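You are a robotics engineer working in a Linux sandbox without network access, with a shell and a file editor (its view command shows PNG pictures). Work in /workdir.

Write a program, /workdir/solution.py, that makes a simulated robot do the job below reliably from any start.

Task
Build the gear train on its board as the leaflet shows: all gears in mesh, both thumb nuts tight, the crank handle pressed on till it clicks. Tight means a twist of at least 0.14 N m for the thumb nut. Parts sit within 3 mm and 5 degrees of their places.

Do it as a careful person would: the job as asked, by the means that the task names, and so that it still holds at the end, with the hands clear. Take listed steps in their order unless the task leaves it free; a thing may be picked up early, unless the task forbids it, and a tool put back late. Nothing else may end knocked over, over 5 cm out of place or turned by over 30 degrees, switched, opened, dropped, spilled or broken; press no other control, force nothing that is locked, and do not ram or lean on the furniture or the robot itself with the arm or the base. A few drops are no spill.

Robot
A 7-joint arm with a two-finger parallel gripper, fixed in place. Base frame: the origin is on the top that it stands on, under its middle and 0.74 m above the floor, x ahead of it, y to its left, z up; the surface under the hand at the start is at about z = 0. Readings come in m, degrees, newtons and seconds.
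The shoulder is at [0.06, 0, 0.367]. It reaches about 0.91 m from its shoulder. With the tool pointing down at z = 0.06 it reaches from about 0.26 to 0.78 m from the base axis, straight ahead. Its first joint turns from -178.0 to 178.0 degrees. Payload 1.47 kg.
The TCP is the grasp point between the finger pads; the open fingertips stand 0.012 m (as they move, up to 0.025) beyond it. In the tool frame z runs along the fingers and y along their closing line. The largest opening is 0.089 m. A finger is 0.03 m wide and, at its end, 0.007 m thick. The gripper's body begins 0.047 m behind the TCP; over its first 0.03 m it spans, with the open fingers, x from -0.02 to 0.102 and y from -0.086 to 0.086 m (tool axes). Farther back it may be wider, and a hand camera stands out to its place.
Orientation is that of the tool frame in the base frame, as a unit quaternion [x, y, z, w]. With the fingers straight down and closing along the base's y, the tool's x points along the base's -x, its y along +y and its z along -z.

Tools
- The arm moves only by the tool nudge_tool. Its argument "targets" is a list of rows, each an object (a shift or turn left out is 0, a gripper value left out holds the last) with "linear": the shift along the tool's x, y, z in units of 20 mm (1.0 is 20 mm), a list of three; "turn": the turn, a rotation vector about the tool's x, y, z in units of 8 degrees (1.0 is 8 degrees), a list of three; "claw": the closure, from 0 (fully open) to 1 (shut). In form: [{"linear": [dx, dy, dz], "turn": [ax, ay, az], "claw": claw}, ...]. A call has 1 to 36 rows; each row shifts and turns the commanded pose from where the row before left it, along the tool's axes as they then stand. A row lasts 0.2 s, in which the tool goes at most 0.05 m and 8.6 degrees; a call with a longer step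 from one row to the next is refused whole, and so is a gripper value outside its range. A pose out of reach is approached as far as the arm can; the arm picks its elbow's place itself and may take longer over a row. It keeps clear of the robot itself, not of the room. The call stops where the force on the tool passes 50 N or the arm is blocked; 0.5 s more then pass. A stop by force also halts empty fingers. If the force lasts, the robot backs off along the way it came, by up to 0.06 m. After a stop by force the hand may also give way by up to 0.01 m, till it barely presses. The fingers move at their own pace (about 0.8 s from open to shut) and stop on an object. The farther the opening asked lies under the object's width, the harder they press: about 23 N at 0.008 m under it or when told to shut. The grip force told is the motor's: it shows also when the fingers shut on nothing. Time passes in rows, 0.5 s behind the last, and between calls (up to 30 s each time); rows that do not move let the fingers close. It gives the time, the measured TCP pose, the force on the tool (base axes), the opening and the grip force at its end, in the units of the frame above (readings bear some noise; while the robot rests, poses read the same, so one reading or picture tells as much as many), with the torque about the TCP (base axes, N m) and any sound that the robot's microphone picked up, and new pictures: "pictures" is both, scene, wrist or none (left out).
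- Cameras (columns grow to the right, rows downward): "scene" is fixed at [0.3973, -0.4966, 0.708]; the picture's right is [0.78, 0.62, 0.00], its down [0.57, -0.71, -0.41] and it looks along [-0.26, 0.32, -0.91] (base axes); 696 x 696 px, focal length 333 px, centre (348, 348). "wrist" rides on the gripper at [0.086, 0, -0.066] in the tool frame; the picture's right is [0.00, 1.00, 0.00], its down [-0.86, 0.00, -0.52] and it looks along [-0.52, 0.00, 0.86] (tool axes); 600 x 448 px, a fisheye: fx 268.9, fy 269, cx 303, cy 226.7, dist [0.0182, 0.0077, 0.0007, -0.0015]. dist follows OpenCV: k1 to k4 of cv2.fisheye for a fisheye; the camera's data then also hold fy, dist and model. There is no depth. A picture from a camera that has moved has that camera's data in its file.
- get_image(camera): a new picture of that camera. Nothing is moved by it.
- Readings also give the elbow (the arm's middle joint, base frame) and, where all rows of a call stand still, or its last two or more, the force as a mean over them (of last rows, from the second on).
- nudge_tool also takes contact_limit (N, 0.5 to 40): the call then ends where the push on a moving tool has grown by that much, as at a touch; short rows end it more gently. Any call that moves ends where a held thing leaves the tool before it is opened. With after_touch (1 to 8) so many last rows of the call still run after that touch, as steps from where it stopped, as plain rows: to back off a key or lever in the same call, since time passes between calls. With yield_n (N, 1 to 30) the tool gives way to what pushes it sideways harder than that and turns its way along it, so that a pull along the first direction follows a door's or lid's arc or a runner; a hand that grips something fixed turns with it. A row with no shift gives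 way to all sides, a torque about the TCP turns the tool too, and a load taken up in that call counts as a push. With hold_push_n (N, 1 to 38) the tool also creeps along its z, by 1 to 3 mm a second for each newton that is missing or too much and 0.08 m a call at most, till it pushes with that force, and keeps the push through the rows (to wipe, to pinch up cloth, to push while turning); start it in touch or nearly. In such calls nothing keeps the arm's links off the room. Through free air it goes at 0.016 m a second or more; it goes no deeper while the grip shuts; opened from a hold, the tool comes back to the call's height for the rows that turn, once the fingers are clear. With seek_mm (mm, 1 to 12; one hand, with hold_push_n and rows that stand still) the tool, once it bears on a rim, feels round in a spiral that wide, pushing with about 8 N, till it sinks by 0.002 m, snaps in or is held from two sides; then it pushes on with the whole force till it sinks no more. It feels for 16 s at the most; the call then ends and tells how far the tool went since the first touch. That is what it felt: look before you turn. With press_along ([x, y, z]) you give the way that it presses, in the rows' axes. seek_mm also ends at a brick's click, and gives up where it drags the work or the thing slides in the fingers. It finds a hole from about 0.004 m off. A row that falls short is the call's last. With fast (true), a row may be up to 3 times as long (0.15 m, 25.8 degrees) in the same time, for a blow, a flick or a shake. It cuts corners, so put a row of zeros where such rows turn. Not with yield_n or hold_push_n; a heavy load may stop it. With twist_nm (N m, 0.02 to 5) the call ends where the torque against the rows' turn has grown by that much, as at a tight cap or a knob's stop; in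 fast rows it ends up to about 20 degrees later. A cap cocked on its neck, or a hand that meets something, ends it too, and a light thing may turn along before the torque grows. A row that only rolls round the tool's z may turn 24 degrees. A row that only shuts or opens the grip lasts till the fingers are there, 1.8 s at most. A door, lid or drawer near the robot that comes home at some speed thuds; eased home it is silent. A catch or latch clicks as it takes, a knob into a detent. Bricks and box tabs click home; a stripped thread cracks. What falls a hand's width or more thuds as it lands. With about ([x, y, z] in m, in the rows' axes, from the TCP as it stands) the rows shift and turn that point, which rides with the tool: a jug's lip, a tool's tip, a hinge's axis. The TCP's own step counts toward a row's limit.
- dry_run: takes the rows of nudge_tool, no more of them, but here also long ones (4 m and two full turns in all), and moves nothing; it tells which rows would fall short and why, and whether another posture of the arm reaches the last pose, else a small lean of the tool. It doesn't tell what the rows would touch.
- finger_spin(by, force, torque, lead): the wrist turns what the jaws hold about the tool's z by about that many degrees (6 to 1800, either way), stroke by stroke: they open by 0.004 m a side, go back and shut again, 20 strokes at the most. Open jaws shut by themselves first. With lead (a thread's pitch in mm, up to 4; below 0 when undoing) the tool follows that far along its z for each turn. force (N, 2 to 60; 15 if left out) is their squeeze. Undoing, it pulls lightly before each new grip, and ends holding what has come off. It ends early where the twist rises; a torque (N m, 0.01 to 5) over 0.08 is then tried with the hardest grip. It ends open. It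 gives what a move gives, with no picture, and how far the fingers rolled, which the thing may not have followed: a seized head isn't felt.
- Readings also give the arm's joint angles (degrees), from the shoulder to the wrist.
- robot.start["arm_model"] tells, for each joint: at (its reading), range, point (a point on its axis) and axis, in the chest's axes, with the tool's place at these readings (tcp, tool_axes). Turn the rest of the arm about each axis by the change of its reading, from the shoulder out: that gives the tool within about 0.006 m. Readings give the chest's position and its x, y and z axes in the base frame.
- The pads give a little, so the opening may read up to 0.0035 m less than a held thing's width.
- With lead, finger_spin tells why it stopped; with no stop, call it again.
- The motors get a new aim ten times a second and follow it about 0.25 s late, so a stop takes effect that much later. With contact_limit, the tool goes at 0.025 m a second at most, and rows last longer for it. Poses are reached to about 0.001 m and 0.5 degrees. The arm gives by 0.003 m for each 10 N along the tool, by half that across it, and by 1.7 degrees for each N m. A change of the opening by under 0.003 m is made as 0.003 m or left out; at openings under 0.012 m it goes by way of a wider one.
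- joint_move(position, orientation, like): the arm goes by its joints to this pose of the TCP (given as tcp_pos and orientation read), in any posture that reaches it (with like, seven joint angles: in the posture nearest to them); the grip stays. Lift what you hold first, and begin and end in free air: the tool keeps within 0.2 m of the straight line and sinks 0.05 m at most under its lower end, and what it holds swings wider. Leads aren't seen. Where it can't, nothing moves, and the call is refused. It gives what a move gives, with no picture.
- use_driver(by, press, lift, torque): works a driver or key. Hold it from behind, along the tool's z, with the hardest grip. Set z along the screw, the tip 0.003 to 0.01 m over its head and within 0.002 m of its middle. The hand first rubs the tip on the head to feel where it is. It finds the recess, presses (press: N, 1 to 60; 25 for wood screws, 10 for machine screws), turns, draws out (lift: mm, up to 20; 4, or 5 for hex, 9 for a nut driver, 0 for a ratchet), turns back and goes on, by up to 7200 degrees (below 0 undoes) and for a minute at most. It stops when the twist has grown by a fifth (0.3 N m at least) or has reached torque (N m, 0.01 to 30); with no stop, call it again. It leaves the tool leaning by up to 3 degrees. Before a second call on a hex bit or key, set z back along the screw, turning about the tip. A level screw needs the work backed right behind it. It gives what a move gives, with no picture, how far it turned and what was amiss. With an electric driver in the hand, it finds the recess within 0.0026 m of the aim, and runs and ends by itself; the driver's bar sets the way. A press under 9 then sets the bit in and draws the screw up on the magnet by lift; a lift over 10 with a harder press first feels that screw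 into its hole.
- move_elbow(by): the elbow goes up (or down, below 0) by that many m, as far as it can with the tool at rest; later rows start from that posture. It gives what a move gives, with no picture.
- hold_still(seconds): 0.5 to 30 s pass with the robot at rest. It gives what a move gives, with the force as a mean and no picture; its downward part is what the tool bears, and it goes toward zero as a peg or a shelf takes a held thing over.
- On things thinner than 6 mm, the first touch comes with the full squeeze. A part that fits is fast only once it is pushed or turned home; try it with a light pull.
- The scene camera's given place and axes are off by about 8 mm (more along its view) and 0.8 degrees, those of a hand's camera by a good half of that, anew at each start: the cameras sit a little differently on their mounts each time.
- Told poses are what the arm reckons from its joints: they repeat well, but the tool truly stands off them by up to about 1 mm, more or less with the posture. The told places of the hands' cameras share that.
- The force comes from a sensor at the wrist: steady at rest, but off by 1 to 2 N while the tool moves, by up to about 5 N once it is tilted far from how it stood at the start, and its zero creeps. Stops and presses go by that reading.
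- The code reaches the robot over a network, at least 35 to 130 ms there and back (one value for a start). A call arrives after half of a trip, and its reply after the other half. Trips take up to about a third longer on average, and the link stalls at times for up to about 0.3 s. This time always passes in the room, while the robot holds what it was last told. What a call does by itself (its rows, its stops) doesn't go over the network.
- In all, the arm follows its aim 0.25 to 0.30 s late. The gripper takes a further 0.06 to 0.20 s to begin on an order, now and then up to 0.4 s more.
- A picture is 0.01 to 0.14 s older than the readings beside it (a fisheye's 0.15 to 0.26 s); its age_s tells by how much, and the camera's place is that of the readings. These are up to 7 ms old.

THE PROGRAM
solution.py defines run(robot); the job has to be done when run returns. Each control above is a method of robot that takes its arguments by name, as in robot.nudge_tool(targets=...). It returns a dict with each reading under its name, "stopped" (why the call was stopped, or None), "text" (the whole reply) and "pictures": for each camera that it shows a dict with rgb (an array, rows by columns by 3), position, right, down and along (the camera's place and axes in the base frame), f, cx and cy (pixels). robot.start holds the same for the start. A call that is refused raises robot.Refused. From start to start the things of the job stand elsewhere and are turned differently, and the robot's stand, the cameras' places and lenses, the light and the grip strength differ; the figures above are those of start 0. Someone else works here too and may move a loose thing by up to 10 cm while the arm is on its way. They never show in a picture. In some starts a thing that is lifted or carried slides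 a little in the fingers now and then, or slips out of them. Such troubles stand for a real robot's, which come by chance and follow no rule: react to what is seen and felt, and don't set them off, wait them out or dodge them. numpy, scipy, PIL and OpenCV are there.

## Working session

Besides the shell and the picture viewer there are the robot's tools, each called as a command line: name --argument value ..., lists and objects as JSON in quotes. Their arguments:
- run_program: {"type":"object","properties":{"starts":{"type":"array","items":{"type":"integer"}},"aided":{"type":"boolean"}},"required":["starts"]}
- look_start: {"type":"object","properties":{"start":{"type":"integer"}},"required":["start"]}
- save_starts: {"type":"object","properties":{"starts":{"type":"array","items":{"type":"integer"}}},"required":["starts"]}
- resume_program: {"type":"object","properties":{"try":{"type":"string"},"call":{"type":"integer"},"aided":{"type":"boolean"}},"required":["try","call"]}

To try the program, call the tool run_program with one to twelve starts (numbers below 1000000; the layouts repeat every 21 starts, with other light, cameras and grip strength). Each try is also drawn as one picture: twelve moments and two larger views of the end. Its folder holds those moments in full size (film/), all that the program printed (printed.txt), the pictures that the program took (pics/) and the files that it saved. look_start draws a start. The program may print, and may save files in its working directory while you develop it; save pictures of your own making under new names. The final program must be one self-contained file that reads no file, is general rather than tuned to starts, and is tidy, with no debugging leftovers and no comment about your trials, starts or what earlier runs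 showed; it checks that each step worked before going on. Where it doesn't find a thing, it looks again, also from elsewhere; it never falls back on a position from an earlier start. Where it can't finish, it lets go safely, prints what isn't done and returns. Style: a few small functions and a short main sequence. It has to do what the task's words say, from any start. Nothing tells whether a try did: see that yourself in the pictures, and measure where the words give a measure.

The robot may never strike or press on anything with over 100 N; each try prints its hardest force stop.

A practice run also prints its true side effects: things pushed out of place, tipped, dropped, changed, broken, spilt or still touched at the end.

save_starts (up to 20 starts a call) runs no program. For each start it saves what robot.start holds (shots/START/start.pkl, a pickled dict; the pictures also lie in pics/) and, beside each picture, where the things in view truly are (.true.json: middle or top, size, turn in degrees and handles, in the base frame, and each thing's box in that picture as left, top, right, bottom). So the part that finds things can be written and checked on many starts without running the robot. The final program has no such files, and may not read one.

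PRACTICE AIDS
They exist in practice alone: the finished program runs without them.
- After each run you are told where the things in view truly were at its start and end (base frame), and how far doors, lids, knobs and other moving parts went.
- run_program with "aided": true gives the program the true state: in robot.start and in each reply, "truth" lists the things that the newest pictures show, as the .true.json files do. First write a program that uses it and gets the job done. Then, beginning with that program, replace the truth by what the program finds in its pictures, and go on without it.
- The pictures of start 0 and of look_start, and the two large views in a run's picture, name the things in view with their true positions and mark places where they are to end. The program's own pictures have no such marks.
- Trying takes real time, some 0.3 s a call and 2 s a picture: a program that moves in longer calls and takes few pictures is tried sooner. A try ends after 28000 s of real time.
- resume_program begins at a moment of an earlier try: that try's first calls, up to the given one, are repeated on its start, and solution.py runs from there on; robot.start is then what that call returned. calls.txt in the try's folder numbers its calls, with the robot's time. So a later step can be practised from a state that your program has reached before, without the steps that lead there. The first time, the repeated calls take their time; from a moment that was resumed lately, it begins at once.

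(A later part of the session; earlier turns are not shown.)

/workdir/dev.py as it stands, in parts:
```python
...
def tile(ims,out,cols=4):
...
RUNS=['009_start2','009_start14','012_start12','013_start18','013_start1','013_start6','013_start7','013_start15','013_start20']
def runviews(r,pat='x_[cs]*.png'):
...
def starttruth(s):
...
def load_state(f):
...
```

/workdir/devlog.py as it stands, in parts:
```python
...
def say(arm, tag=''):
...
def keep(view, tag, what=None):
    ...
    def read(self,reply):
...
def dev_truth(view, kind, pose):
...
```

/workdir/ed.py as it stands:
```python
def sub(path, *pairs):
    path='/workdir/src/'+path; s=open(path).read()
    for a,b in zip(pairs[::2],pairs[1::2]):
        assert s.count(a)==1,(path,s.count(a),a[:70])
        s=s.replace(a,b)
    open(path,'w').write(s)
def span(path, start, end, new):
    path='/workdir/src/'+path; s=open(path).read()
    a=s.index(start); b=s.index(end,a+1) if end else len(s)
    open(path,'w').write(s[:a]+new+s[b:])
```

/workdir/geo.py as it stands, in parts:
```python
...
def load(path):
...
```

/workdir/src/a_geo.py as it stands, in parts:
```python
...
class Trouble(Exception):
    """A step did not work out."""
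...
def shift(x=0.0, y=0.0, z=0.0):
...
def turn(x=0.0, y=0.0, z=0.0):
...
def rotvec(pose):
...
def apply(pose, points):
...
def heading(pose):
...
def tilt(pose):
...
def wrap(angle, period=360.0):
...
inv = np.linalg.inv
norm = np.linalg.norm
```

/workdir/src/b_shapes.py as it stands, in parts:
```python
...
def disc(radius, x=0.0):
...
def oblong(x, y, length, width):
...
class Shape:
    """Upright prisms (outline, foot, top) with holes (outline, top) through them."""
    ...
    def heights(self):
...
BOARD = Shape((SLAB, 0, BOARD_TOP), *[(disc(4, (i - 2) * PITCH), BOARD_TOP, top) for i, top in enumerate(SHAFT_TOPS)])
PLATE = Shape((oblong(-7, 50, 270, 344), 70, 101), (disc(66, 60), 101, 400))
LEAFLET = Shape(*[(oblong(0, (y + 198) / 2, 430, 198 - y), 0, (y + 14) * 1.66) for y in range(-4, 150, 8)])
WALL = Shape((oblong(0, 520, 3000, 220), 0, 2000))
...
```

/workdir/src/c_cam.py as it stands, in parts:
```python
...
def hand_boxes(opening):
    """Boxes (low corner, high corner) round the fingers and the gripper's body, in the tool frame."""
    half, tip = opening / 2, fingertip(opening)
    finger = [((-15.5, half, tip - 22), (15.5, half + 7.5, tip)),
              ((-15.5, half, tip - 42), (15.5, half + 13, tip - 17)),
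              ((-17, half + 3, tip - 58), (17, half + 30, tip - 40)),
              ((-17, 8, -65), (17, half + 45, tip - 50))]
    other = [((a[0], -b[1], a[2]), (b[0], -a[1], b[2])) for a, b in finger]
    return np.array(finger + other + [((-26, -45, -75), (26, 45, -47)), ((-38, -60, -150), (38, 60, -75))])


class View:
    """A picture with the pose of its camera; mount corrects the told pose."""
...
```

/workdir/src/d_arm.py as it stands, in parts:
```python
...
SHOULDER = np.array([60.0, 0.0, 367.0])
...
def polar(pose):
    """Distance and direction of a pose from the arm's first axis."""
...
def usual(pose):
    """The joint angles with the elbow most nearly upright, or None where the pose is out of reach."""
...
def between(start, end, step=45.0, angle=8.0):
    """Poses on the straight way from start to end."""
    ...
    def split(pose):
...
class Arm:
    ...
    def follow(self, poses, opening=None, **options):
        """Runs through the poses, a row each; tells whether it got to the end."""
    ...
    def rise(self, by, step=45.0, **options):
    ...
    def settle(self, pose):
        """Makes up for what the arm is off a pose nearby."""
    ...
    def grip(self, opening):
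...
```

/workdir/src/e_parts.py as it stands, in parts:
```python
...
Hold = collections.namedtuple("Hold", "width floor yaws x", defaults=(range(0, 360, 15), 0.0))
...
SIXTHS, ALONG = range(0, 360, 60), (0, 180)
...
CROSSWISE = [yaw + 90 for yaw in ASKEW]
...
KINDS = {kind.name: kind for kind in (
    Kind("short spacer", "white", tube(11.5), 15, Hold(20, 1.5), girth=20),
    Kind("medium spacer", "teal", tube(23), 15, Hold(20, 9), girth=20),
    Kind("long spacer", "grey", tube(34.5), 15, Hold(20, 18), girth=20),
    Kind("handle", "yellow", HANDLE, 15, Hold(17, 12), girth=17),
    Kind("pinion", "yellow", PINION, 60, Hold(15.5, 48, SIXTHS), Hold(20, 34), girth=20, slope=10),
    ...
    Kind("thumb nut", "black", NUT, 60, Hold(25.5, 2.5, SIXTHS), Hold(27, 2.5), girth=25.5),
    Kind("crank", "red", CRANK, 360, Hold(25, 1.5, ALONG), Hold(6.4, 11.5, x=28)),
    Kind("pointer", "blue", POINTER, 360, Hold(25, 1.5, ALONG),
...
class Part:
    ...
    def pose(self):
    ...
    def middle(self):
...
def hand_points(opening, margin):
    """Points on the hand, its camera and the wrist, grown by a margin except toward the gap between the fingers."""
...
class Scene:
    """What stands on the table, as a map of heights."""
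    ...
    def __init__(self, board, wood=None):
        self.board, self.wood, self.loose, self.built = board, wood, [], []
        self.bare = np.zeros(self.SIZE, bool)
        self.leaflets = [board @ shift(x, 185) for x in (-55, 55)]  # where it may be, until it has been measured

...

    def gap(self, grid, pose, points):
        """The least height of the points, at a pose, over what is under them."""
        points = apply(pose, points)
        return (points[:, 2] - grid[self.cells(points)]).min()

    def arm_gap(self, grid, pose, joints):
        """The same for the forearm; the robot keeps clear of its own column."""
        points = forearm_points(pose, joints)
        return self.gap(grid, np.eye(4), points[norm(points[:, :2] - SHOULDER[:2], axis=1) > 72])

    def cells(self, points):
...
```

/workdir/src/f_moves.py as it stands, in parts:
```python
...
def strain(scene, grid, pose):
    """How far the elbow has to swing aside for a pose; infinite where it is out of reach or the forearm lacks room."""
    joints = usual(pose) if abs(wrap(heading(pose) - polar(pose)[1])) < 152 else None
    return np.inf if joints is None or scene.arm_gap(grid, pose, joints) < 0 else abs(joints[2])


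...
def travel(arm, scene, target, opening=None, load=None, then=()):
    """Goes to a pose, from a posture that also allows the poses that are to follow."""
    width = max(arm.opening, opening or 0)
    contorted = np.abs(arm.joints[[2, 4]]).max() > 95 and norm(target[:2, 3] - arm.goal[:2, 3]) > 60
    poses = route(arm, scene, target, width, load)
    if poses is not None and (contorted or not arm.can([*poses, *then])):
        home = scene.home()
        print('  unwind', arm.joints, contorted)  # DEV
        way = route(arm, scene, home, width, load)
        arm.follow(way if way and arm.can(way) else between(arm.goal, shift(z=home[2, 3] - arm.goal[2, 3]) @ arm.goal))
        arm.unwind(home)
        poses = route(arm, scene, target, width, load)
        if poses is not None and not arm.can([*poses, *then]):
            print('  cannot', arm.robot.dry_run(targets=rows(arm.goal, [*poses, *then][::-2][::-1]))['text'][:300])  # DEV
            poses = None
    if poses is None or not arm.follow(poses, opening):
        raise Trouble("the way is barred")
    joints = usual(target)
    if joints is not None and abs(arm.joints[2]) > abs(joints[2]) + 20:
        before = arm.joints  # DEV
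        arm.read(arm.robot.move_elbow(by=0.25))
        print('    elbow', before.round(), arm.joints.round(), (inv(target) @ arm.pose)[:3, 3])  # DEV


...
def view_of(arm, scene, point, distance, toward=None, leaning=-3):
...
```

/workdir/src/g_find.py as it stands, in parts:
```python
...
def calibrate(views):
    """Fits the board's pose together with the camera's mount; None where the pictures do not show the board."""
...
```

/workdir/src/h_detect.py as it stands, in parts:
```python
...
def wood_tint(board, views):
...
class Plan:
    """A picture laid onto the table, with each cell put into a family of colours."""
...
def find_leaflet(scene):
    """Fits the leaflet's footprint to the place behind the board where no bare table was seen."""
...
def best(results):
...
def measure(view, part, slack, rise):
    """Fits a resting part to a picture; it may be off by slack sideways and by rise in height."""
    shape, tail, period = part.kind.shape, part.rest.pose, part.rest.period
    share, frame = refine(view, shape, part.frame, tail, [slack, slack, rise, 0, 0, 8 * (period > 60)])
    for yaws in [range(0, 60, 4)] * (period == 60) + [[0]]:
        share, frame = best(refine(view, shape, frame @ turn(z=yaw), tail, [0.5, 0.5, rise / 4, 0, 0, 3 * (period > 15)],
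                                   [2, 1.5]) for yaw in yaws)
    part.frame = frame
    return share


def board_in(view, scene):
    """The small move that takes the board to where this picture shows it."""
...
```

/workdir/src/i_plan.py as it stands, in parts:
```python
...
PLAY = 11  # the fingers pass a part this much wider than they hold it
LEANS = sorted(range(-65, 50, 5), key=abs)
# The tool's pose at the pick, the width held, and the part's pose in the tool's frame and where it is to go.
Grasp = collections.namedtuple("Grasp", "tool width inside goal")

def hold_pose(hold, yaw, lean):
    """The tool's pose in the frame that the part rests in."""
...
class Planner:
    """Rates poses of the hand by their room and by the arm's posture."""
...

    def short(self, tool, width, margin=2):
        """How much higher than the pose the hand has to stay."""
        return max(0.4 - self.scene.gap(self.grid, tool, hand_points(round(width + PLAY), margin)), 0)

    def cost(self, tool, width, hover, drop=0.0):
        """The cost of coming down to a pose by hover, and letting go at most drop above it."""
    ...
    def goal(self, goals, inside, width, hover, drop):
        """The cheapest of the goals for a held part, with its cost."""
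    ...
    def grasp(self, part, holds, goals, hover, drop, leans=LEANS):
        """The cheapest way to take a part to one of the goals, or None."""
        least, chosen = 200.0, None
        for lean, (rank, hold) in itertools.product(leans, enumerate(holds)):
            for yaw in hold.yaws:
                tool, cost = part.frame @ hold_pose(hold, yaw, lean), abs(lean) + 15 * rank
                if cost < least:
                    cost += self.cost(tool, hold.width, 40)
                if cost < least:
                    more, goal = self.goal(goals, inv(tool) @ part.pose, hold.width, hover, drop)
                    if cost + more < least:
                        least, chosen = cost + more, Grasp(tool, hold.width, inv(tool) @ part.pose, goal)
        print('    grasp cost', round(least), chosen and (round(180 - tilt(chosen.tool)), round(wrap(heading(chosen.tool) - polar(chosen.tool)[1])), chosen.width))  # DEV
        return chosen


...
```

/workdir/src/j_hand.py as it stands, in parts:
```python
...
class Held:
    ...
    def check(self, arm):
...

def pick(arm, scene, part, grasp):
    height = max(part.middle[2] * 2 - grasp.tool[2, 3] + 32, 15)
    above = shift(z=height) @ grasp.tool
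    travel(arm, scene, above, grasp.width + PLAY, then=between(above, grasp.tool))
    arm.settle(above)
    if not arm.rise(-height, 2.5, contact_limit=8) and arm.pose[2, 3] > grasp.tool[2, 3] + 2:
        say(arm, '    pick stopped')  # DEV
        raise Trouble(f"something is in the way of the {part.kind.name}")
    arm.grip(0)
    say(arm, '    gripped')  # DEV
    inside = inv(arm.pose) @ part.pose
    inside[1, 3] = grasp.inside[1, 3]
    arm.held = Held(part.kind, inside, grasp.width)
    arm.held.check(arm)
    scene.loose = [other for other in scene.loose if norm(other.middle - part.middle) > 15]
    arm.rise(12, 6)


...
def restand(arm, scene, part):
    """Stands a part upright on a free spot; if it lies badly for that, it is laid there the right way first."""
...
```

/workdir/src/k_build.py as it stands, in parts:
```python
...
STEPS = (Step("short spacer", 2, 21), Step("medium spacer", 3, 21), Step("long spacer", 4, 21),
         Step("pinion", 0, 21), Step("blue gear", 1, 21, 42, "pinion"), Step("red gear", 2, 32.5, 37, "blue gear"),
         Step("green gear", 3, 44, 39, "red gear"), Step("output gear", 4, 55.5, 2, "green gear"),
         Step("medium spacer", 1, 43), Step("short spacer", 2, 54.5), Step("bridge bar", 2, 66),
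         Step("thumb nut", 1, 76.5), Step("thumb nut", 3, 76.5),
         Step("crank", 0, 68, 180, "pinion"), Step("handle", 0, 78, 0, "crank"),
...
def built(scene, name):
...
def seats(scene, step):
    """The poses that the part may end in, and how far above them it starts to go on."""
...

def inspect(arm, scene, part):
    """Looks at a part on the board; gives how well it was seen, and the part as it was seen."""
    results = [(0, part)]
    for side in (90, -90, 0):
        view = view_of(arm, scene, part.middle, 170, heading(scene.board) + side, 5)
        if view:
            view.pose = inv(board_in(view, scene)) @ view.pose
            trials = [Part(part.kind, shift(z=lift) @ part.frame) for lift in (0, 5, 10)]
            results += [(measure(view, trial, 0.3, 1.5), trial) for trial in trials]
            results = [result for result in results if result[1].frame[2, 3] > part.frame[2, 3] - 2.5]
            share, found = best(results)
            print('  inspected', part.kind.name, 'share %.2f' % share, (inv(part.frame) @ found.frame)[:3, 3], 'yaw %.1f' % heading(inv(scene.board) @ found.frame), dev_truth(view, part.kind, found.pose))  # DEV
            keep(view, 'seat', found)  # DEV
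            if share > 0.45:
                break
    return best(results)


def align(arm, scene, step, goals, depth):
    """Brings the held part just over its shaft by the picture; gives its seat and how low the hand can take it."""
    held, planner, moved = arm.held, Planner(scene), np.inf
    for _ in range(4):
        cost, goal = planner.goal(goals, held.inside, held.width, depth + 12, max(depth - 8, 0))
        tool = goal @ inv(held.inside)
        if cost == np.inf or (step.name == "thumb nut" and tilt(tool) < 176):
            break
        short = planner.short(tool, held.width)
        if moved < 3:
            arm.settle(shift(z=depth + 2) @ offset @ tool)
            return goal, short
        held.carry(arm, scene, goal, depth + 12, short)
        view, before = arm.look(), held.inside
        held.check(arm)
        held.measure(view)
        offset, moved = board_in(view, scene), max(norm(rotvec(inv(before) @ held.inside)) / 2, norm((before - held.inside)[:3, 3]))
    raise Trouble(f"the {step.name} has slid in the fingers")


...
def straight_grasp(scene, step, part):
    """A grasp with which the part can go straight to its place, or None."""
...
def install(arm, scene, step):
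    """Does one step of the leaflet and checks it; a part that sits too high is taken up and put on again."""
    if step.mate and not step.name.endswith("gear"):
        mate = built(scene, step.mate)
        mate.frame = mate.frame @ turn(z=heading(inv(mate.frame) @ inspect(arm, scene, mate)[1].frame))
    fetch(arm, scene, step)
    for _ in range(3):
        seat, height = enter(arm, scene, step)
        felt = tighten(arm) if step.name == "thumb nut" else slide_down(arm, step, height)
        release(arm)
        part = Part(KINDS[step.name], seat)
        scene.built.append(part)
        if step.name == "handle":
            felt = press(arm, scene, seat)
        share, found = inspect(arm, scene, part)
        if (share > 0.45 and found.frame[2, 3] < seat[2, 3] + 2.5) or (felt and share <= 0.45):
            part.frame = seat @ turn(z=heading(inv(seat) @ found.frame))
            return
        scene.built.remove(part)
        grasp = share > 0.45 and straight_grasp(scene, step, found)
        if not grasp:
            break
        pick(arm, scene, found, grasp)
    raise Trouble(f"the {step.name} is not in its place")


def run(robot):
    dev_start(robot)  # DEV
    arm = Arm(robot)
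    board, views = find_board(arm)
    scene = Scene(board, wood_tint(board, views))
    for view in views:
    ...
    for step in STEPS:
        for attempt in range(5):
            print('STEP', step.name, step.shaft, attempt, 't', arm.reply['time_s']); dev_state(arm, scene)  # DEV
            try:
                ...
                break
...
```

```bash
cd /workdir && cat > /tmp/t1.py <<'E'
exec(open('/workdir/dev.py').read())
sc=load_state(sorted(glob.glob('/workdir/runs/015_start8/state*'))[-1])
h=[p for p in sc.loose if p.kind.name=='medium spacer'][0]
print(h.middle,polar(h.frame))
pl=Planner(sc); hold=h.rest.holds[0]
goals,depth=seats(sc,STEPS[8])
for roll in range(-150,151,15):
    row=[]
    for lean in range(-40,41,10):
        yaw=roll+polar(h.frame)[1]-heading(h.frame)
        tool=h.frame@hold_pose(hold,yaw,lean); j=usual(tool); j2=usual(shift(z=40)@tool)
        row.append('       -        ' if j is None or j2 is None else '%4.0f/%4.0f/%3.0f/%3.0f'%(pl.short(tool,20),sc.arm_gap(pl.grid,tool,j),j[2],pl.cost(tool,20,40)))
    print('%4d'%roll,' '.join(row))
E
python /tmp/t1.py; grep -n "arm near" runs/015_start8/log.txt | head -1 | cut -c150-600
```

```text
[ 150.81 -121.51   11.36] (np.float64(151.6926011421849), np.float64(-53.22674490822106))
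-150   13/ 155/-26/inf        -            0/ 182/ 24/ 63        -                -                -                -                -                -        
-135    2/ 139/-26/inf        -            0/ 182/ 31/ 52        -                -                -                -                -          330/  71/  0/inf
-120   70/ 149/-29/inf        -           82/ 208/-38/inf        -                -                -                -           77/  89/  0/inf   97/  40/-12/inf
-105   73/ 165/-34/inf        -           83/ 199/-31/inf        -                -           88/ 112/-41/inf   80/ 106/ -5/inf   81/  69/ -7/inf   82/ 163/ -2/inf
 -90   78/ 185/-41/inf   81/ 168/ 36/inf        -                -                -                -                -           89/ 148/  4/inf   89/ 219/  0/inf
 -75   81/ 137/ 33/inf   86/ 170/  7/inf   86/ 152/  5/inf   89/ 154/ 41/inf        -                -           92/ 153/  2/inf   92/ 178/  2/inf   92/ 215/  1/inf
 -60   87/  86/ 12/inf   88/  89/ -0/inf        -                -                -                -           92/ 153/  1/inf   92/ 233/ -0/inf   92/ 219/ -0/inf
 -45  331/  71/ -0/inf        -                -                -                -                -           91/ 153/ -1/inf   90/ 233/  0/inf   90/ 219/  1/inf
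 -30        -                -                -                -                -                -           88/ 153/ -0/inf   86/ 231/  0/inf   84/ 217/  0/inf
 -15        -                -                -                -                -                -           85/ 153/  1/inf   81/ 231/ -0/inf   78/ 181/  1/inf
   0        -                -                -                -                -                -           83/ 153/ -0/inf   79/ 207/ -0/inf   76/ 177/ -0/inf
  15        -                -                -                -                -                -           82/ 153/ -1/inf   77/ 207/  0/inf   70/ 143/ -1/inf
  30        -                -                -                -                -                -           44/ 153/  0/inf   61/ 202/ -0/inf   79/ 130/ -0/inf
  45  330/  71/  0/inf        -                -                -                -                -           44/ 153/  1/inf   63/ 201/ -0/inf   79/ 157/ -1/inf
  60   76/  40/-12/inf   70/  89/  0/inf        -                -                -                -           82/ 153/ -1/inf   75/ 171/  0/inf   71/ 141/  0/inf
  75   82/  52/-33/inf   81/  69/ -7/inf   80/ 106/ -5/inf   88/ 112/-41/inf        -                -           83/ 183/ -2/inf   79/ 181/ -2/inf   74/ 141/ -1/inf
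  90   89/ 162/ 41/inf   89/ 168/-36/inf        -                -                -                -                -           81/ 171/ -4/inf   78/ 167/ -0/inf
 105   92/ 197/ 34/inf        -           92/ 116/ 31/inf        -                -           89/ 154/ 41/inf   86/ 152/  5/inf   86/ 170/  7/inf   81/ 186/  2/inf
 120   92/ 213/ 29/inf        -           92/ 125/ 38/inf        -                -                -                -           88/  89/ -0/inf   87/  86/ 12/inf
 135   90/ 217/ 26/inf        -           91/ 182/-31/inf        -                -                -                -                -          331/  71/ -0/inf
 150   84/ 217/ 26/inf        -           88/ 182/-24/inf        -                -                -                -                -                -        
4, 165] | stops so far: 1 / stopped in row 32: the arm was blocked (arm near the robot's body); the commanded pose is now the measured one
```

```bash
cd /workdir && cat > /tmp/t1.py <<'E'
exec(open('/workdir/dev.py').read())
sc=load_state(sorted(glob.glob('/workdir/runs/015_start8/state*'))[-1])
for p in sc.loose: print(p.kind.name,p.middle,p.lying,round(p.score,2))
h=[p for p in sc.loose if p.kind.name=='medium spacer'][0]
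pl=Planner(sc); hold=h.rest.holds[0]
yaw=45+polar(h.frame)[1]-heading(h.frame)
tool=h.frame@hold_pose(hold,yaw,20)
P=hand_points(31,2); W=apply(tool,P); g=W[:,2]-pl.grid[sc.cells(W)]
i=np.argsort(g)[:5]; print(np.c_[P[i],W[i],g[i]])
E
python /tmp/t1.py
```

```text
bridge bar [ 374.95 -235.      4.8 ] 0 0.81
crank [ 466.16 -565.38   10.5 ] 0 0.79
short spacer [ 217.33 -470.65    5.62] 0 0.77
medium spacer [ 150.81 -121.51   11.36] 0 0.77
handle [ 382.76 -444.4     8.5 ] 1 0.77
thumb nut [ 429.35 -332.84    7.  ] 0 0.72
thumb nut [ 271.82 -625.14    7.  ] 0 0.72
pointer [ 131.43 -618.62    4.8 ] 0 0.72
short spacer [ 400.59 -277.67    5.62] 0 0.54
long spacer [  218.16 -1011.77    10.  ] 1 0.51
pointer [ 283.63 -892.32    4.8 ] 0 0.43
short spacer [  40.69 -208.63   10.  ] 1 0.39
bridge bar [  12.3  -102.34    4.8 ] 0 0.34
[[ 103.4    14.4   -45.    261.17 -152.01   45.2   -43.8 ]
 [ 103.4     9.6   -45.    261.85 -147.26   45.2   -43.8 ]
 [  98.8     9.6   -45.    257.57 -146.64   46.78  -42.22]
 [ 108.      9.6   -45.    266.13 -147.88   43.63    0.63]
 [ 108.     14.4   -45.    265.44 -152.63   43.63    0.63]]
```

```bash
cd /workdir && python - <<'E'
from ed import *
sub('b_shapes.py','LEAFLET = Shape(*[(oblong(0, (y + 198) / 2, 430, 198 - y), 0, (y + 14) * 1.66) for y in range(-4, 150, 8)])',
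 'LEAFLET = Shape(*[(oblong(0, (y + 198) / 2, 423, 198 - y), 0, (y + 9) * 1.66) for y in range(-3, 150, 4)])')
sub('c_cam.py','(17, half + 45, tip - 50)','(17, half + 42, tip - 50)')
E
cat > tplan.py <<'E'
exec(open('/workdir/dev.py').read())
import io, contextlib
B=pickle.load(open('/workdir/boards.pkl','rb'))
LEAF={}
if os.path.exists('/workdir/leaflets.pkl'): LEAF=pickle.load(open('/workdir/leaflets.pkl','rb'))
def scene_of(s):
    if s in LEAF: board,leaf=LEAF[s]
    else:
        b=B[s]; board=shift(b[0]*1000,b[1]*1000)@turn(z=b[2]); leaf=board@shift(0,222)
    sc=Scene(board); sc.leaflets=[leaf]; sc.loose=starttruth(s)
    x,y=np.meshgrid(np.arange(sc.SIZE[1])*2.+sc.LOW[0],np.arange(sc.SIZE[0])*2.+sc.LOW[1])
    q=apply(inv(board),np.dstack([x,y,0*x])); sc.bare=(abs(q[...,0])<560)&(q[...,1]>-300)&(q[...,1]<330)&(x>-40)
    return sc
if __name__=='__main__':
  print(B[0])
  for s in map(int,sys.argv[1:]) if sys.argv[1:] else range(21):
    sc=scene_of(s); out=[]
    def pick(arm,scene,part,grasp): out.append('lean%d roll%d w%g'%(180-tilt(grasp.tool),wrap(heading(grasp.tool)-polar(grasp.tool)[1]),grasp.width))
    def set_down(arm,scene,frames,lying=False): out.append('relay' if lying else 'stand')
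    res=[]
    for step in STEPS:
        part=[p for p in sc.loose if p.kind.name==step.name][0]; out.clear()
        f=io.StringIO()
        with contextlib.redirect_stdout(f):
            g=not part.lying and straight_grasp(sc,step,part)
            if not g:
                try: restand(None,sc,part)
                except Trouble: out.append('FAIL')
        c=int(f.getvalue().strip().split('\n')[-1].split()[2])
        if not g or c>45: res.append('%s@r%d c%d %s'%(step.name,polar(part.frame)[0],c,' '.join(out) if not g else 'straight lean%d roll%d'%(180-tilt(g.tool),wrap(heading(g.tool)-polar(g.tool)[1]))))
        sc.loose.remove(part); sc.built.append(Part(part.kind,seats(sc,step)[0][0]))
    print(s,'*'*(s in LEAF),' | '.join(res),flush=True)
E
python -c "
import pickle;print(pickle.load(open('/workdir/boards.pkl','rb'))[1])"
```

```text
(np.float64(0.3360000000000011), np.float64(0.05200000000000082), np.float64(-45.0))
```

```bash
cd /workdir && python - <<'E'
exec(open('/workdir/dev.py').read())
L={}
for s in (2,8):
    sc=load_state(sorted(glob.glob(f'/workdir/runs/015_start{s}/state*'))[-1]); L[s]=(sc.board,sc.leaflets[0])
pickle.dump(L,open('leaflets.pkl','wb'))
E
time python tplan.py
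```

```text
(np.float64(0.252000000000001), np.float64(-0.14799999999999935), np.float64(-90.0))
0  handle@r487 c64 lean25 roll102 w17 stand
1  handle@r506 c66 lean35 roll-32 w17 stand | pointer@r791 c56 lean24 roll-2 w49 stand
2 * thumb nut@r769 c86 lean50 roll60 w27 stand | handle@r604 c15 lean4 roll15 w17 relay | pointer@r793 c42 lean24 roll-24 w25 stand
3  handle@r746 c56 lean10 roll0 w25.7 relay
4  handle@r456 c2 lean0 roll-19 w17 relay
5  handle@r569 c2 lean0 roll-28 w17 relay
6  medium spacer@r147 c55 straight lean20 roll-126 | handle@r444 c2 lean0 roll-8 w17 relay
7  bridge bar@r273 c55 lean0 roll-50 w22 stand | handle@r390 c11 lean0 roll121 w17 relay
8 * handle@r550 c69 lean35 roll-41 w17 stand
9  handle@r437 c64 lean35 roll19 w17 stand
10  thumb nut@r756 c16 lean15 roll0 w25.5 stand | handle@r482 c79 lean25 roll-33 w17 stand
11  handle@r563 c72 lean55 roll43 w17 stand
12  long spacer@r650 c200 FAIL | handle@r659 c12 lean4 roll-53 w17 relay | pointer@r767 c46 lean14 roll-5 w49 stand
13  crank@r765 c31 lean15 roll7 w6.4 stand | handle@r525 c68 lean34 roll21 w17 stand
14  thumb nut@r716 c7 lean4 roll26 w25.5 stand | crank@r140 c200 FAIL | handle@r475 c68 lean54 roll2 w17 stand
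15  crank@r149 c26 lean9 roll-8 w6.4 stand | handle@r344 c1 lean0 roll8 w17 relay
16  handle@r456 c87 lean24 roll126 w17 stand
17  handle@r350 c65 lean35 roll37 w17 stand
18  bridge bar@r269 c200 FAIL | thumb nut@r732 c8 lean5 roll27 w25.5 stand | handle@r348 c13 lean0 roll-93 w17 relay | pointer@r770 c47 straight lean35 roll-56
19  handle@r578 c73 lean35 roll147 w17 stand
20  handle@r329 c66 lean35 roll-49 w17 stand
real	0m44.665s
user	0m44.178s
sys	0m0.668s
```

```bash
cd /workdir && cat > /tmp/t2.py <<'E'
exec(open('/workdir/dev.py').read())
L=pickle.load(open('leaflets.pkl','rb'))
for r in RUNS:
    s=int(r.split('start')[1])
    if s in L: continue
    vs=runviews(r); cal=[v for v in vs if 'cal' in v.name]
    import io
    with contextlib.redirect_stdout(io.StringIO()):
        f=calibrate(cal)
    if not f: print(s,'no'); continue
    board,mount=f
    sc=Scene(board)
    vs=[View(v.lens,mount,v.tool,v.opening) for v in vs]
    sc.wood=wood_tint(board,vs[:len(cal)])
    for v in vs:
        plan=Plan(sc,v); sc.bare[sc.cells(plan.points[plan.seen&(plan.family==0)])]=True
    print(s,end=' '); find_leaflet(sc); L[s]=(board,sc.leaflets[0])
pickle.dump(L,open('leaflets.pkl','wb'))
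E
python /tmp/t2.py; python tplan.py 12 14 18 1 6 7 15 20
cat > top.py <<'E'
__name__='x'
exec(open('/workdir/tplan.py').read())
def topview(sc,c,half=200,label=''):
    g=sc.heights(); im=np.uint8(np.clip(255-np.sqrt(g)*14,0,255)); im=np.dstack([im]*3)
    im[(g>0)&(g<60)]=im[(g>0)&(g<60)]*[1,.8,.6]
    i,j=int((c[1]-sc.LOW[1])/2),int((c[0]-sc.LOW[0])/2); h=half//2
    im=Image.fromarray(im[i-h:i+h,j-h:j+h][::-1]).resize((2*half,2*half),Image.NEAREST); ImageDraw.Draw(im).text((3,3),label,fill='red'); return im
ims=[]
for a in sys.argv[1:]:
    s,n=a.split(':'); sc=scene_of(int(s)); p=[p for p in sc.loose if p.kind.name.startswith(n)][-1]
    names=[st.name for st in STEPS]; k=len(names)-1-names[::-1].index(p.kind.name)
    sc.loose=[q for q in sc.loose if q is p or q.kind.name in names[k+1:]]
    for st in STEPS[:k]: sc.built.append(Part(KINDS[st.name],seats(sc,st)[0][0]))
    ims.append(topview(sc,p.middle,label=a+str(p.middle.round())))
tile(ims,'v/a.png',3)
E
python top.py 12:long 14:crank 18:bridge
```

```text
14 leaflet 0.8798428177833557 [  0. 226.] -4.593275698137877e-18
12 leaflet 0.8480919599533081 [-33.99 222.59] -1.0
18 leaflet 0.8300192952156067 [ -3.46 194.14] -3.0000000000000044
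1 leaflet 0.9056786298751831 [  0. 226.] -9.677780071177658e-16
6 leaflet 0.8437483906745911 [ -2. 226.] -1.5480021957350774e-17
7 leaflet 0.8764523863792419 [  2. 226.] -3.492686118908666e-17
15 leaflet 0.8570773601531982 [  2. 226.] 2.7223568946118488e-17
20 leaflet 0.8399577736854553 [ 36. 222.] 1.0137497379891661e-15
(np.float64(0.252000000000001), np.float64(-0.14799999999999935), np.float64(-90.0))
12 * handle@r659 c7 lean0 roll-53 w17 relay | pointer@r767 c46 lean14 roll-5 w49 stand
14 * thumb nut@r716 c7 lean4 roll26 w25.5 stand | crank@r140 c200 FAIL | handle@r475 c97 lean50 roll2 w17 stand
18 * thumb nut@r732 c8 lean5 roll27 w25.5 stand | handle@r348 c7 lean0 roll-93 w17 relay | pointer@r770 c47 straight lean35 roll-56
1 * handle@r506 c69 lean35 roll-32 w17 stand | pointer@r791 c56 lean24 roll-2 w49 stand
6 * medium spacer@r147 c54 straight lean20 roll-126 | handle@r444 c2 lean0 roll-8 w17 relay
7 * bridge bar@r273 c55 lean0 roll-50 w22 stand | handle@r390 c11 lean0 roll121 w17 relay
15 * crank@r149 c26 lean9 roll-8 w6.4 stand | handle@r344 c78 lean24 roll8 w17 stand
20 * handle@r329 c66 lean35 roll-49 w17 stand
```

View /workdir/v/a.png

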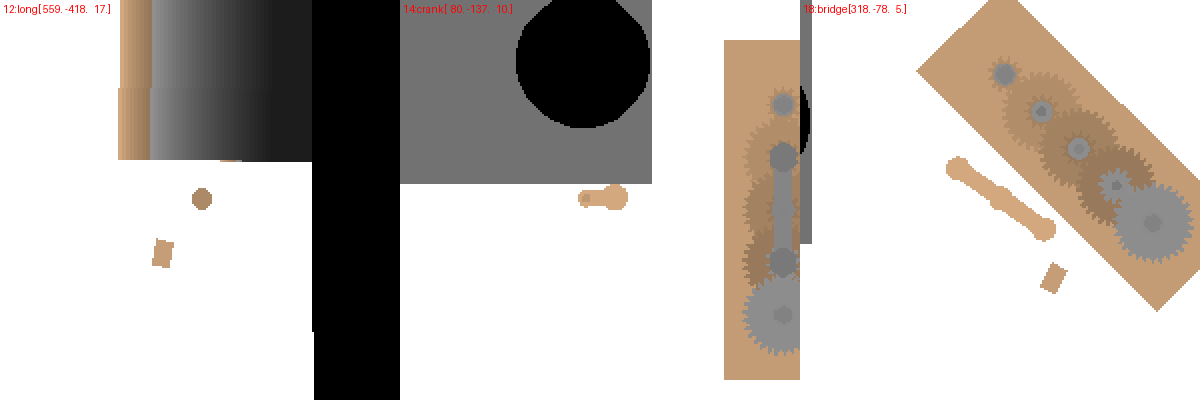

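```bash
cd /workdir && cat > /tmp/t1.py <<'E'
__name__='x'
exec(open('/workdir/tplan.py').read())
sc=scene_of(14); h=[p for p in sc.loose if p.kind.name=='crank'][0]; sc.loose=[p for p in sc.loose if p.kind.name in('crank','handle','pointer')]
pl=Planner(sc); hold=h.rest.holds[1]
print(h.frame[:2,3],heading(h.frame))
for roll in list(range(-45,46,15))+[-150,-135,135,150]:
    row=[]
    for lean in (-65,-55,-45,-35,15,25,30,35,40,45):
        yaw=roll+polar(h.frame@shift(28))[1]-heading(h.frame)
        tool=h.frame@hold_pose(hold,yaw,lean); j=usual(tool); j2=usual(shift(z=40)@tool)
        row.append('   %3.0f/ -%d      '%(pl.short(tool,6.4),j is None) if j is None or j2 is None else '%4.0f/%4.0f/%3.0f/%3.0f'%(pl.short(tool,6.4),sc.arm_gap(pl.grid,tool,j),j[2],pl.cost(tool,6.4,40)))
    print('%4d'%roll,' '.join(row))
E
python /tmp/t1.py
```

```text
[  91.49 -136.6 ] -178.0
 -45  373/ 130/  0/inf  359/ 162/  1/inf  348/  49/ 14/inf  336/  82/ 14/inf     86/ -0         85/ 184/ -1/inf   84/ 235/  0/inf   83/ 229/ -0/inf   82/ 221/  0/inf   81/ 211/ -0/inf
 -30  390/ 126/ -1/inf  367/ 157/  3/inf  346/  52/ -2/inf    336/ -0         85/ 154/  1/inf   83/ 184/ -0/inf   82/ 235/ -0/inf   80/ 229/  0/inf   79/ 221/ -1/inf   75/ 211/  1/inf
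 -15  390/  54/  1/inf  367/  92/ -0/inf    345/ -0          324/ -1         84/ 138/  0/inf   81/ 184/  1/inf   79/ 235/  1/inf   78/ 229/ -0/inf   74/ 221/ -1/inf   72/ 211/ -1/inf
   0  390/  36/  0/inf  367/  59/ -3/inf    345/ -0          324/ -1         84/ 139/ -0/inf   79/ 184/ -0/inf   77/ 235/ -0/inf   75/ 229/ -0/inf   71/ 221/  0/inf   69/ 211/  0/inf
  15  390/  38/ -1/inf  367/  92/  0/inf    345/ -0          325/ -1         85/ 138/ -0/inf   81/ 184/ -1/inf   79/ 235/ -1/inf   78/ 229/  0/inf   76/ 221/  1/inf   72/ 211/  1/inf
  30  390/  44/  4/inf  367/  61/ 11/inf  346/  52/  2/inf    336/ -0         85/ 154/ -1/inf   83/ 184/  0/inf   82/ 235/  0/inf   80/ 229/ -0/inf   79/ 221/  1/inf   78/ 211/ -1/inf
  45  370/  45/ -9/inf  359/  79/ -1/inf  348/  75/ 14/inf  336/  80/-17/inf     86/ -0         85/ 184/  1/inf   84/ 180/ -0/inf   83/ 229/  0/inf   82/ 221/ -0/inf   81/ 209/  0/inf
-150   67/ 132/-22/inf   73/ 181/-24/inf   78/ 209/-26/inf   80/ 228/-28/inf    345/ -1          364/ -1          374/ -1          384/ -0          394/ -0        404/  52/  2/inf
-135   79/ 103/-22/inf   80/ 165/-24/inf   81/ 207/-26/inf     83/ -0          299/ -0          316/ -0          328/ -0        336/  80/-17/inf  341/  75/  0/inf  348/  75/ 14/inf
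 135   75/ 150/ 22/inf   76/ 183/ 24/inf   81/ 209/ 26/inf     83/ -0          299/ -0          316/ -0          328/ -0        336/  82/ 14/inf  341/  75/ -0/inf  348/  49/ 14/inf
 150   67/ 150/ 22/inf   73/ 183/ 24/inf   75/ 209/ 26/inf   80/ 228/ 28/inf    345/ -1          364/ -1          374/ -1          384/ -0          394/ -0        404/  52/ -2/inf
```

```bash
cd /workdir && cat > /tmp/t1.py <<'E'
exec(open('/workdir/dev.py').read())
sc=load_state(sorted(glob.glob('/workdir/runs/015_start8/state*'))[-1])
h=[p for p in sc.loose if p.kind.name=='medium spacer'][0]
g=straight_grasp(sc,STEPS[8],h)
for z in (151.7,141):
    tool=shift(z=z-g.tool[2,3])@g.tool
    W=apply(tool,hand_points(31,0)); d=norm(W[:,:2]-SHOULDER[:2],axis=1)
    for lo in range(100,500,50):
        m=(W[:,2]>lo)&(W[:,2]<lo+50)
        if m.any(): i=np.flatnonzero(m)[d[m].argmin()]; print(lo,d[i].round(),W[i].round(),hand_points(31,0)[i])
    print(usual(tool))
E
python /tmp/t1.py; grep -B3 -A1 "arm near" runs/015_start8/log.txt | head -5 | cut -c1-330; grep -n . runs/015_start8/calls.txt | sed -n '/ 51[4-9]\.\| 52[0-9]\.\| 53[0-4]\./p' | cut -c1-260 | tail -8
```

```text
    grasp cost 61 (20, -142, 20)
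100 120.0 [136. -94. 134.] [15.5 23.  24.6]
150 119.0 [160. -64. 181.] [ 17.   57.5 -25.4]
200 80.0 [ 76. -79. 230.] [106.  22. -45.]
250 84.0 [ 84. -81. 252.] [106.    22.   -67.92]
300 129.0 [ 138. -103.  306.] [  70.     15.   -138.33]
350 145.0 [183. -76. 354.] [  52.     52.   -196.15]
400 164.0 [202. -81. 408.] [  52.     52.   -253.85]
450 179.0 [217. -85. 451.] [  52.   52. -300.]
[-42.26 -30.94   0.51 176.12 -10.78  53.29 161.  ]
100 120.0 [136. -94. 123.] [15.5 23.  24.6]
150 119.0 [160. -64. 171.] [ 17.   57.5 -25.4]
200 80.0 [ 76. -79. 220.] [106.  22. -45.]
250 87.0 [ 88. -82. 254.] [106.    22.   -81.67]
300 132.0 [ 142. -104.  306.] [  70.   15. -150.]
350 148.0 [187. -77. 354.] [  52.     52.   -207.69]
400 167.0 [206. -82. 408.] [  52.     52.   -265.38]
[-42.09 -27.7   -0.15 176.55 -11.92  49.71 162.  ]
      -> x_050_near
    grasp cost 61 (20, -142, 20)
TROUBLE the way is barred
    t 533.8 p [ 152.6 -120.1  151.7] e [-0.  0.  0.] [-0. -0.  0.] F [0.5, -0.2, 0.2] T [0.04, 0.07, 0.0] w 30.8 0.1 q [-36, -31, -7, 176, -16, 54, 165] | stops so far: 1 / stopped in row 32: the arm was blocked (arm near the robot's body); the commanded pose is now the measured one
STEP medium spacer 1 2 t 533.8
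316:316 520.0 s nudge_tool
317:317 520.6 s dry_run
318:318 523.3 s nudge_tool
319:319 524.2 s move_elbow
320:320 525.3 s nudge_tool
321:321 526.0 s dry_run
322:322 533.8 s nudge_tool
323:323 534.0 s dry_run
```

```bash
cd /workdir && python - <<'E'
from ed import *
sub('b_shapes.py','PLATE = Shape((oblong(-7, 50, 270, 344), 70, 101), (disc(66, 60), 101, 400))',
 'PLATE_TOP = 101.0\nPLATE = Shape((oblong(-7, 50, 270, 344), 70, PLATE_TOP), (disc(102), 0, PLATE_TOP + 1), (disc(84, 60), PLATE_TOP, 400))')
sub('e_parts.py','''    def gap(self, grid, pose, points):
        """The least height of the points, at a pose, over what is under them."""
        points = apply(pose, points)
        return (points[:, 2] - grid[self.cells(points)]).min()
''','''    def gap(self, grid, pose, points, tuck=0.0):
        """The least height of the points, at a pose, over what is under them; up to tuck they fit under the plate."""
        points = apply(pose, points)
        floor = grid[self.cells(points)]
        return (points[:, 2] - floor * ((floor != PLATE_TOP) | (points[:, 2] > tuck))).min()
''','axis=1) > 72])','axis=1) > 88])',
'self.board, self.wood, self.loose, self.built = board, wood, [], []','self.board, self.wood, self.loose, self.built, self.barred = board, wood, [], [], []',
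'Hold(25, 1.5, ALONG), Hold(6.4, 11.5, x=28))','Hold(25, 1.5, ALONG), Hold(48, 1.5, CROSSWISE, 11.6),\n         Hold(6.4, 11.5, x=28))')
sub('f_moves.py','''    joints = usual(pose) if abs(wrap(heading(pose) - polar(pose)[1])) < 152 else None
''','''    barred = any(norm(pose[:2, 3] - other[:2, 3]) < 30 and norm(rotvec(inv(other) @ pose)) < 25 for other in scene.barred)
    joints = None if barred or abs(wrap(heading(pose) - polar(pose)[1])) > 152 else usual(pose)
''','''    if poses is None or not arm.follow(poses, opening):
        raise''','''    if poses is None or not arm.follow(poses, opening):
        if arm.held:
            arm.held.check(arm)
        scene.barred.append(target)
        raise''')
sub('i_plan.py','''# The tool's pose at the pick, the width held, and the part's pose in the tool's frame and where it is to go.
Grasp = collections.namedtuple("Grasp", "tool width inside goal")''','''# The tool's pose at the pick and where it goes in from, the width held, and the part's pose in the tool's frame.
Grasp = collections.namedtuple("Grasp", "tool entry width inside")''',
'''    def short(self, tool, width, margin=2):
        """How much higher than the pose the hand has to stay."""
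        return max(0.4 - self.scene.gap(self.grid, tool, hand_points(round(width + PLAY), margin)), 0)
''','''    def short(self, tool, width, margin=2, tuck=0.0):
        """How much higher than the pose the hand has to stay."""
        return max(0.4 - self.scene.gap(self.grid, tool, hand_points(round(width + PLAY), margin), tuck), 0)
''')
span('i_plan.py','            for yaw in hold.yaws:','        print(','''            for yaw in hold.yaws if abs(lean) + 15 * rank < least else ():
                tool = entry = part.frame @ hold_pose(hold, yaw, lean)
                cost = abs(lean) + 15 * rank + self.cost(tool, hold.width, 40)
                if cost == np.inf and polar(tool)[0] < 300 and not self.short(tool, hold.width, 2, 62):
                    entry = tool @ shift(z=-35)
                    cost = abs(lean) + 15 * rank + 30 + self.cost(entry, hold.width, 40) + strain(self.scene, self.grid, tool)
                if cost < least:
                    cost += self.goal(goals, inv(tool) @ part.pose, hold.width, hover, drop)[0]
                    if cost < least:
                        least, chosen = cost, Grasp(tool, entry, hold.width, inv(tool) @ part.pose)
''')
span('j_hand.py','def pick(','    arm.grip(0)','''def pick(arm, scene, part, grasp):
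    above = shift(z=max(part.middle[2] * 2 - grasp.entry[2, 3] + 32, 15)) @ grasp.entry
    way = between(above, grasp.entry, 2.5) + between(grasp.entry, grasp.tool, 2.5)
    travel(arm, scene, above, grasp.width + PLAY, then=way[::-6][::-1])
    arm.settle(above)
    slack = arm.goal @ inv(above)
    if not arm.follow([slack @ pose for pose in way], contact_limit=8) and norm((arm.pose - grasp.tool)[:3, 3]) > 2.5:
        say(arm, '    pick stopped')  # DEV
        scene.barred.append(grasp.entry)
        arm.follow([grasp.entry] * (arm.pose[2, 3] < grasp.entry[2, 3]) + [above])
        raise Trouble(f"something is in the way of the {part.kind.name}")
''')
sub('j_hand.py','''    arm.held.check(arm)
    scene.loose = [other for other in scene.loose if norm(other.middle - part.middle) > 15]
    arm.rise(12, 6)
''','''    arm.follow(between(arm.goal, grasp.entry, 6) + between(grasp.entry, shift(z=12) @ grasp.entry, 6))
    arm.held.check(arm)
    scene.loose = [other for other in scene.loose if norm(other.middle - part.middle) > 15]
''')
sub('h_detect.py','[0.5, 0.5, rise / 4, 0, 0, 3 * (period > 15)],\n                                   [2, 1.5]) for yaw in yaws)','[slack / 6, slack / 6, rise / 4, 0, 0, 3 * (period > 15)],\n                                   [2, 1.5]) for yaw in yaws)')
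span('k_build.py','def inspect(','def align(','''def inspect(arm, scene, part):
    """Looks at a part on the board, from more sides unless it is seen in its place; gives the part as it was seen."""
    seen = None
    for side in (90, -90, 0):
        view = view_of(arm, scene, part.middle, 170, heading(scene.board) + side, 5)
        if view:
            view.pose = inv(board_in(view, scene)) @ view.pose
            trials = [Part(part.kind, shift(z=lift) @ part.frame) for lift in (0, 5, 10, 16)]
            results = [(measure(view, trial, 0.1, 1.5), trial) for trial in trials]
            share, found = best([(0, part)] + [result for result in results if result[1].frame[2, 3] > part.frame[2, 3] - 2.5])
            print('  inspected', part.kind.name, 'share %.2f' % share, (inv(part.frame) @ found.frame)[:3, 3], 'yaw %.1f' % heading(inv(scene.board) @ found.frame), dev_truth(view, part.kind, found.pose))  # DEV
            keep(view, 'seat', found)  # DEV
            seen = found if share > 0.45 else seen
            if seen and seen.frame[2, 3] < part.frame[2, 3] + 2.2:
                break
    return seen


''')
sub('k_build.py','''        mate.frame = mate.frame @ turn(z=heading(inv(mate.frame) @ inspect(arm, scene, mate)[1].frame))
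''','''        mate.frame = mate.frame @ turn(z=heading(inv(mate.frame) @ (inspect(arm, scene, mate) or mate).frame))
''','''        share, found = inspect(arm, scene, part)
        if (share > 0.45 and found.frame[2, 3] < seat[2, 3] + 2.5) or (felt and share <= 0.45):
            part.frame = seat @ turn(z=heading(inv(seat) @ found.frame))
            return
        scene.built.remove(part)
        grasp = share > 0.45 and straight_grasp(scene, step, found)
''','''        found = inspect(arm, scene, part) or (felt and part)
        if found and found.frame[2, 3] < seat[2, 3] + 2.2:
            part.frame = seat @ turn(z=heading(inv(seat) @ found.frame))
            return
        scene.built.remove(part)
        grasp = found and straight_grasp(scene, step, found)
''','''        for attempt in range(5):
''','''        for attempt in range(6):
            scene.barred = scene.barred if attempt % 4 else []
''')
E
python tplan.py 2 6 14 15 3 10 7; ./mk.sh devlog.py
```

```text
(np.float64(0.252000000000001), np.float64(-0.14799999999999935), np.float64(-90.0))
2 * thumb nut@r769 c86 lean50 roll60 w27 stand | handle@r604 c15 lean4 roll15 w17 relay | pointer@r793 c42 lean24 roll-24 w25 stand
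6 * medium spacer@r147 c54 straight lean20 roll-126 | handle@r444 c2 lean0 roll-8 w17 relay
14 * thumb nut@r716 c7 lean4 roll26 w25.5 stand | crank@r140 c79 lean25 roll-6 w48 stand | handle@r475 c97 lean50 roll2 w17 stand
15 * crank@r149 c63 straight lean24 roll7 | handle@r344 c78 lean24 roll8 w17 stand
3  handle@r746 c56 lean10 roll0 w25.7 relay
10  thumb nut@r756 c16 lean15 roll0 w25.5 stand | handle@r482 c79 lean25 roll-33 w17 stand
7 * bridge bar@r273 c55 lean0 roll-50 w22 stand | handle@r390 c11 lean0 roll121 w17 relay
1419 solution.py
```

run_program --starts '[0,2]' --aided true

```text
start 0: the program ran to its end; ended at 2017 s after 1063 calls; force stops 0; side effects: none; picture: runs/016_start0/film.png
truly, at the start (base frame, m): drive pinion middle [0.41, 0.069, 0.029], turned -125.0 degrees; double gear middle [0.378, 0.309, 0.011], turned -39.0 degrees; double gear middle [0.175, 0.114, 0.011], turned -62.0 degrees; double gear middle [0.212, 0.346, 0.011], turned -172.0 degrees; output gear middle [0.334, 0.17, 0.012], turned 109.0 degrees; short spacer middle [0.331, -0.346, 0.006], turned -13.0 degrees; short spacer middle [0.418, -0.234, 0.006], turned 90.0 degrees; medium spacer middle [0.326, -0.411, 0.012], turned -156.0 degrees; medium spacer middle [0.36, -0.562, 0.012], turned 124.0 degrees; long spacer middle [0.39, -0.516, 0.017], turned -134.0 degrees; bridge bar middle [0.397, -0.105, 0.005], turned -54.0 degrees; hand crank middle [0.161, -0.638, 0.011], turned -139.0 degrees; output pointer middle [0.408, -0.453, 0.005], turned 87.0 degrees; thumb nut middle [0.191, -0.358, 0.007], turned -17.0 degrees; thumb nut middle [0.344, -0.466, 0.007], turned 66.0 degrees; crank handle middle [0.373, -0.374, 0.009], turned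 -126.0 degrees
truly, at the end (base frame, m): drive pinion middle [0.26, -0.045, 0.05], turned -152.0 degrees; double gear middle [0.26, -0.097, 0.032], turned -167.0 degrees; double gear middle [0.26, -0.15, 0.043], turned -175.0 degrees; double gear middle [0.26, -0.203, 0.055], turned 71.0 degrees; output gear middle [0.26, -0.255, 0.068], turned 31.0 degrees; medium spacer middle [0.26, -0.097, 0.055], turned 168.0 degrees; bridge bar middle [0.26, -0.15, 0.071], turned -90.0 degrees; hand crank middle [0.26, -0.032, 0.08], turned 88.0 degrees; output pointer middle [0.408, -0.453, 0.005], turned 87.0 degrees; thumb nut middle [0.26, -0.203, 0.084], turned -139.0 degrees; thumb nut middle [0.26, -0.097, 0.084], turned -50.0 degrees; crank handle middle [0.261, -0.014, 0.09], turned -174.0 degrees; gear train leaflet middle [0.572, -0.147, 0.133], turned -89.0 degrees
built 14 | TROUBLE the short spacer is not in the fingers | TROUBLE the handle is not in its place | TROUBLE no handle was found | TROUBLE no handle was found | TROUBLE no handle was found | TROUBLE no handle was found | TROUBLE no handle was found | Not done: handle

start 2: the program ran to its end; ended at 1831 s after 965 calls; force stops 0; side effects: none; picture: runs/016_start2/film.png
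truly, at the start (base frame, m): drive pinion middle [0.373, -0.166, 0.029], turned -30.0 degrees; double gear middle [0.488, 0.08, 0.011], turned -105.0 degrees; double gear middle [0.2, -0.058, 0.011], turned -39.0 degrees; double gear middle [0.269, 0.083, 0.011], turned -21.0 degrees; output gear middle [0.338, -0.041, 0.012], turned -75.0 degrees; short spacer middle [0.28, -0.585, 0.006], turned 176.0 degrees; short spacer middle [0.233, -0.659, 0.006], turned 76.0 degrees; medium spacer middle [0.151, -0.305, 0.012], turned -170.0 degrees; medium spacer middle [0.299, -0.544, 0.012], turned -128.0 degrees; long spacer middle [0.433, -0.382, 0.017], turned -26.0 degrees; bridge bar middle [0.12, -0.491, 0.005], turned -96.0 degrees; hand crank middle [0.186, -0.58, 0.011], turned 153.0 degrees; output pointer middle [0.435, -0.708, 0.005], turned -110.0 degrees; thumb nut middle [0.399, -0.258, 0.007], turned -34.0 degrees; thumb nut middle [0.558, -0.587, 0.007], turned 100.0 degrees; crank handle middle [0.424, -0.483, 0.009], turned 143.0 degrees
truly, at the end (base frame, m): drive pinion middle [0.26, -0.195, 0.05], turned -35.0 degrees; double gear middle [0.26, -0.247, 0.032], turned -167.0 degrees; double gear middle [0.26, -0.3, 0.043], turned -112.0 degrees; double gear middle [0.26, -0.353, 0.055], turned -112.0 degrees; output gear middle [0.26, -0.405, 0.068], turned -146.0 degrees; bridge bar middle [0.26, -0.3, 0.071], turned -90.0 degrees; hand crank middle [0.261, -0.182, 0.081], turned 85.0 degrees; output pointer middle [0.435, -0.708, 0.005], turned -110.0 degrees; thumb nut middle [0.26, -0.247, 0.084], turned 152.0 degrees; thumb nut middle [0.26, -0.353, 0.084], turned 164.0 degrees; crank handle middle [0.263, -0.164, 0.09], turned -69.0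 degrees; gear train leaflet middle [0.579, -0.314, 0.133], turned -89.0 degrees
built 14 | TROUBLE the handle is not in its place | TROUBLE no handle was found | TROUBLE no handle was found | TROUBLE no handle was found | TROUBLE no handle was found | TROUBLE no handle was found | Not done: handle
```

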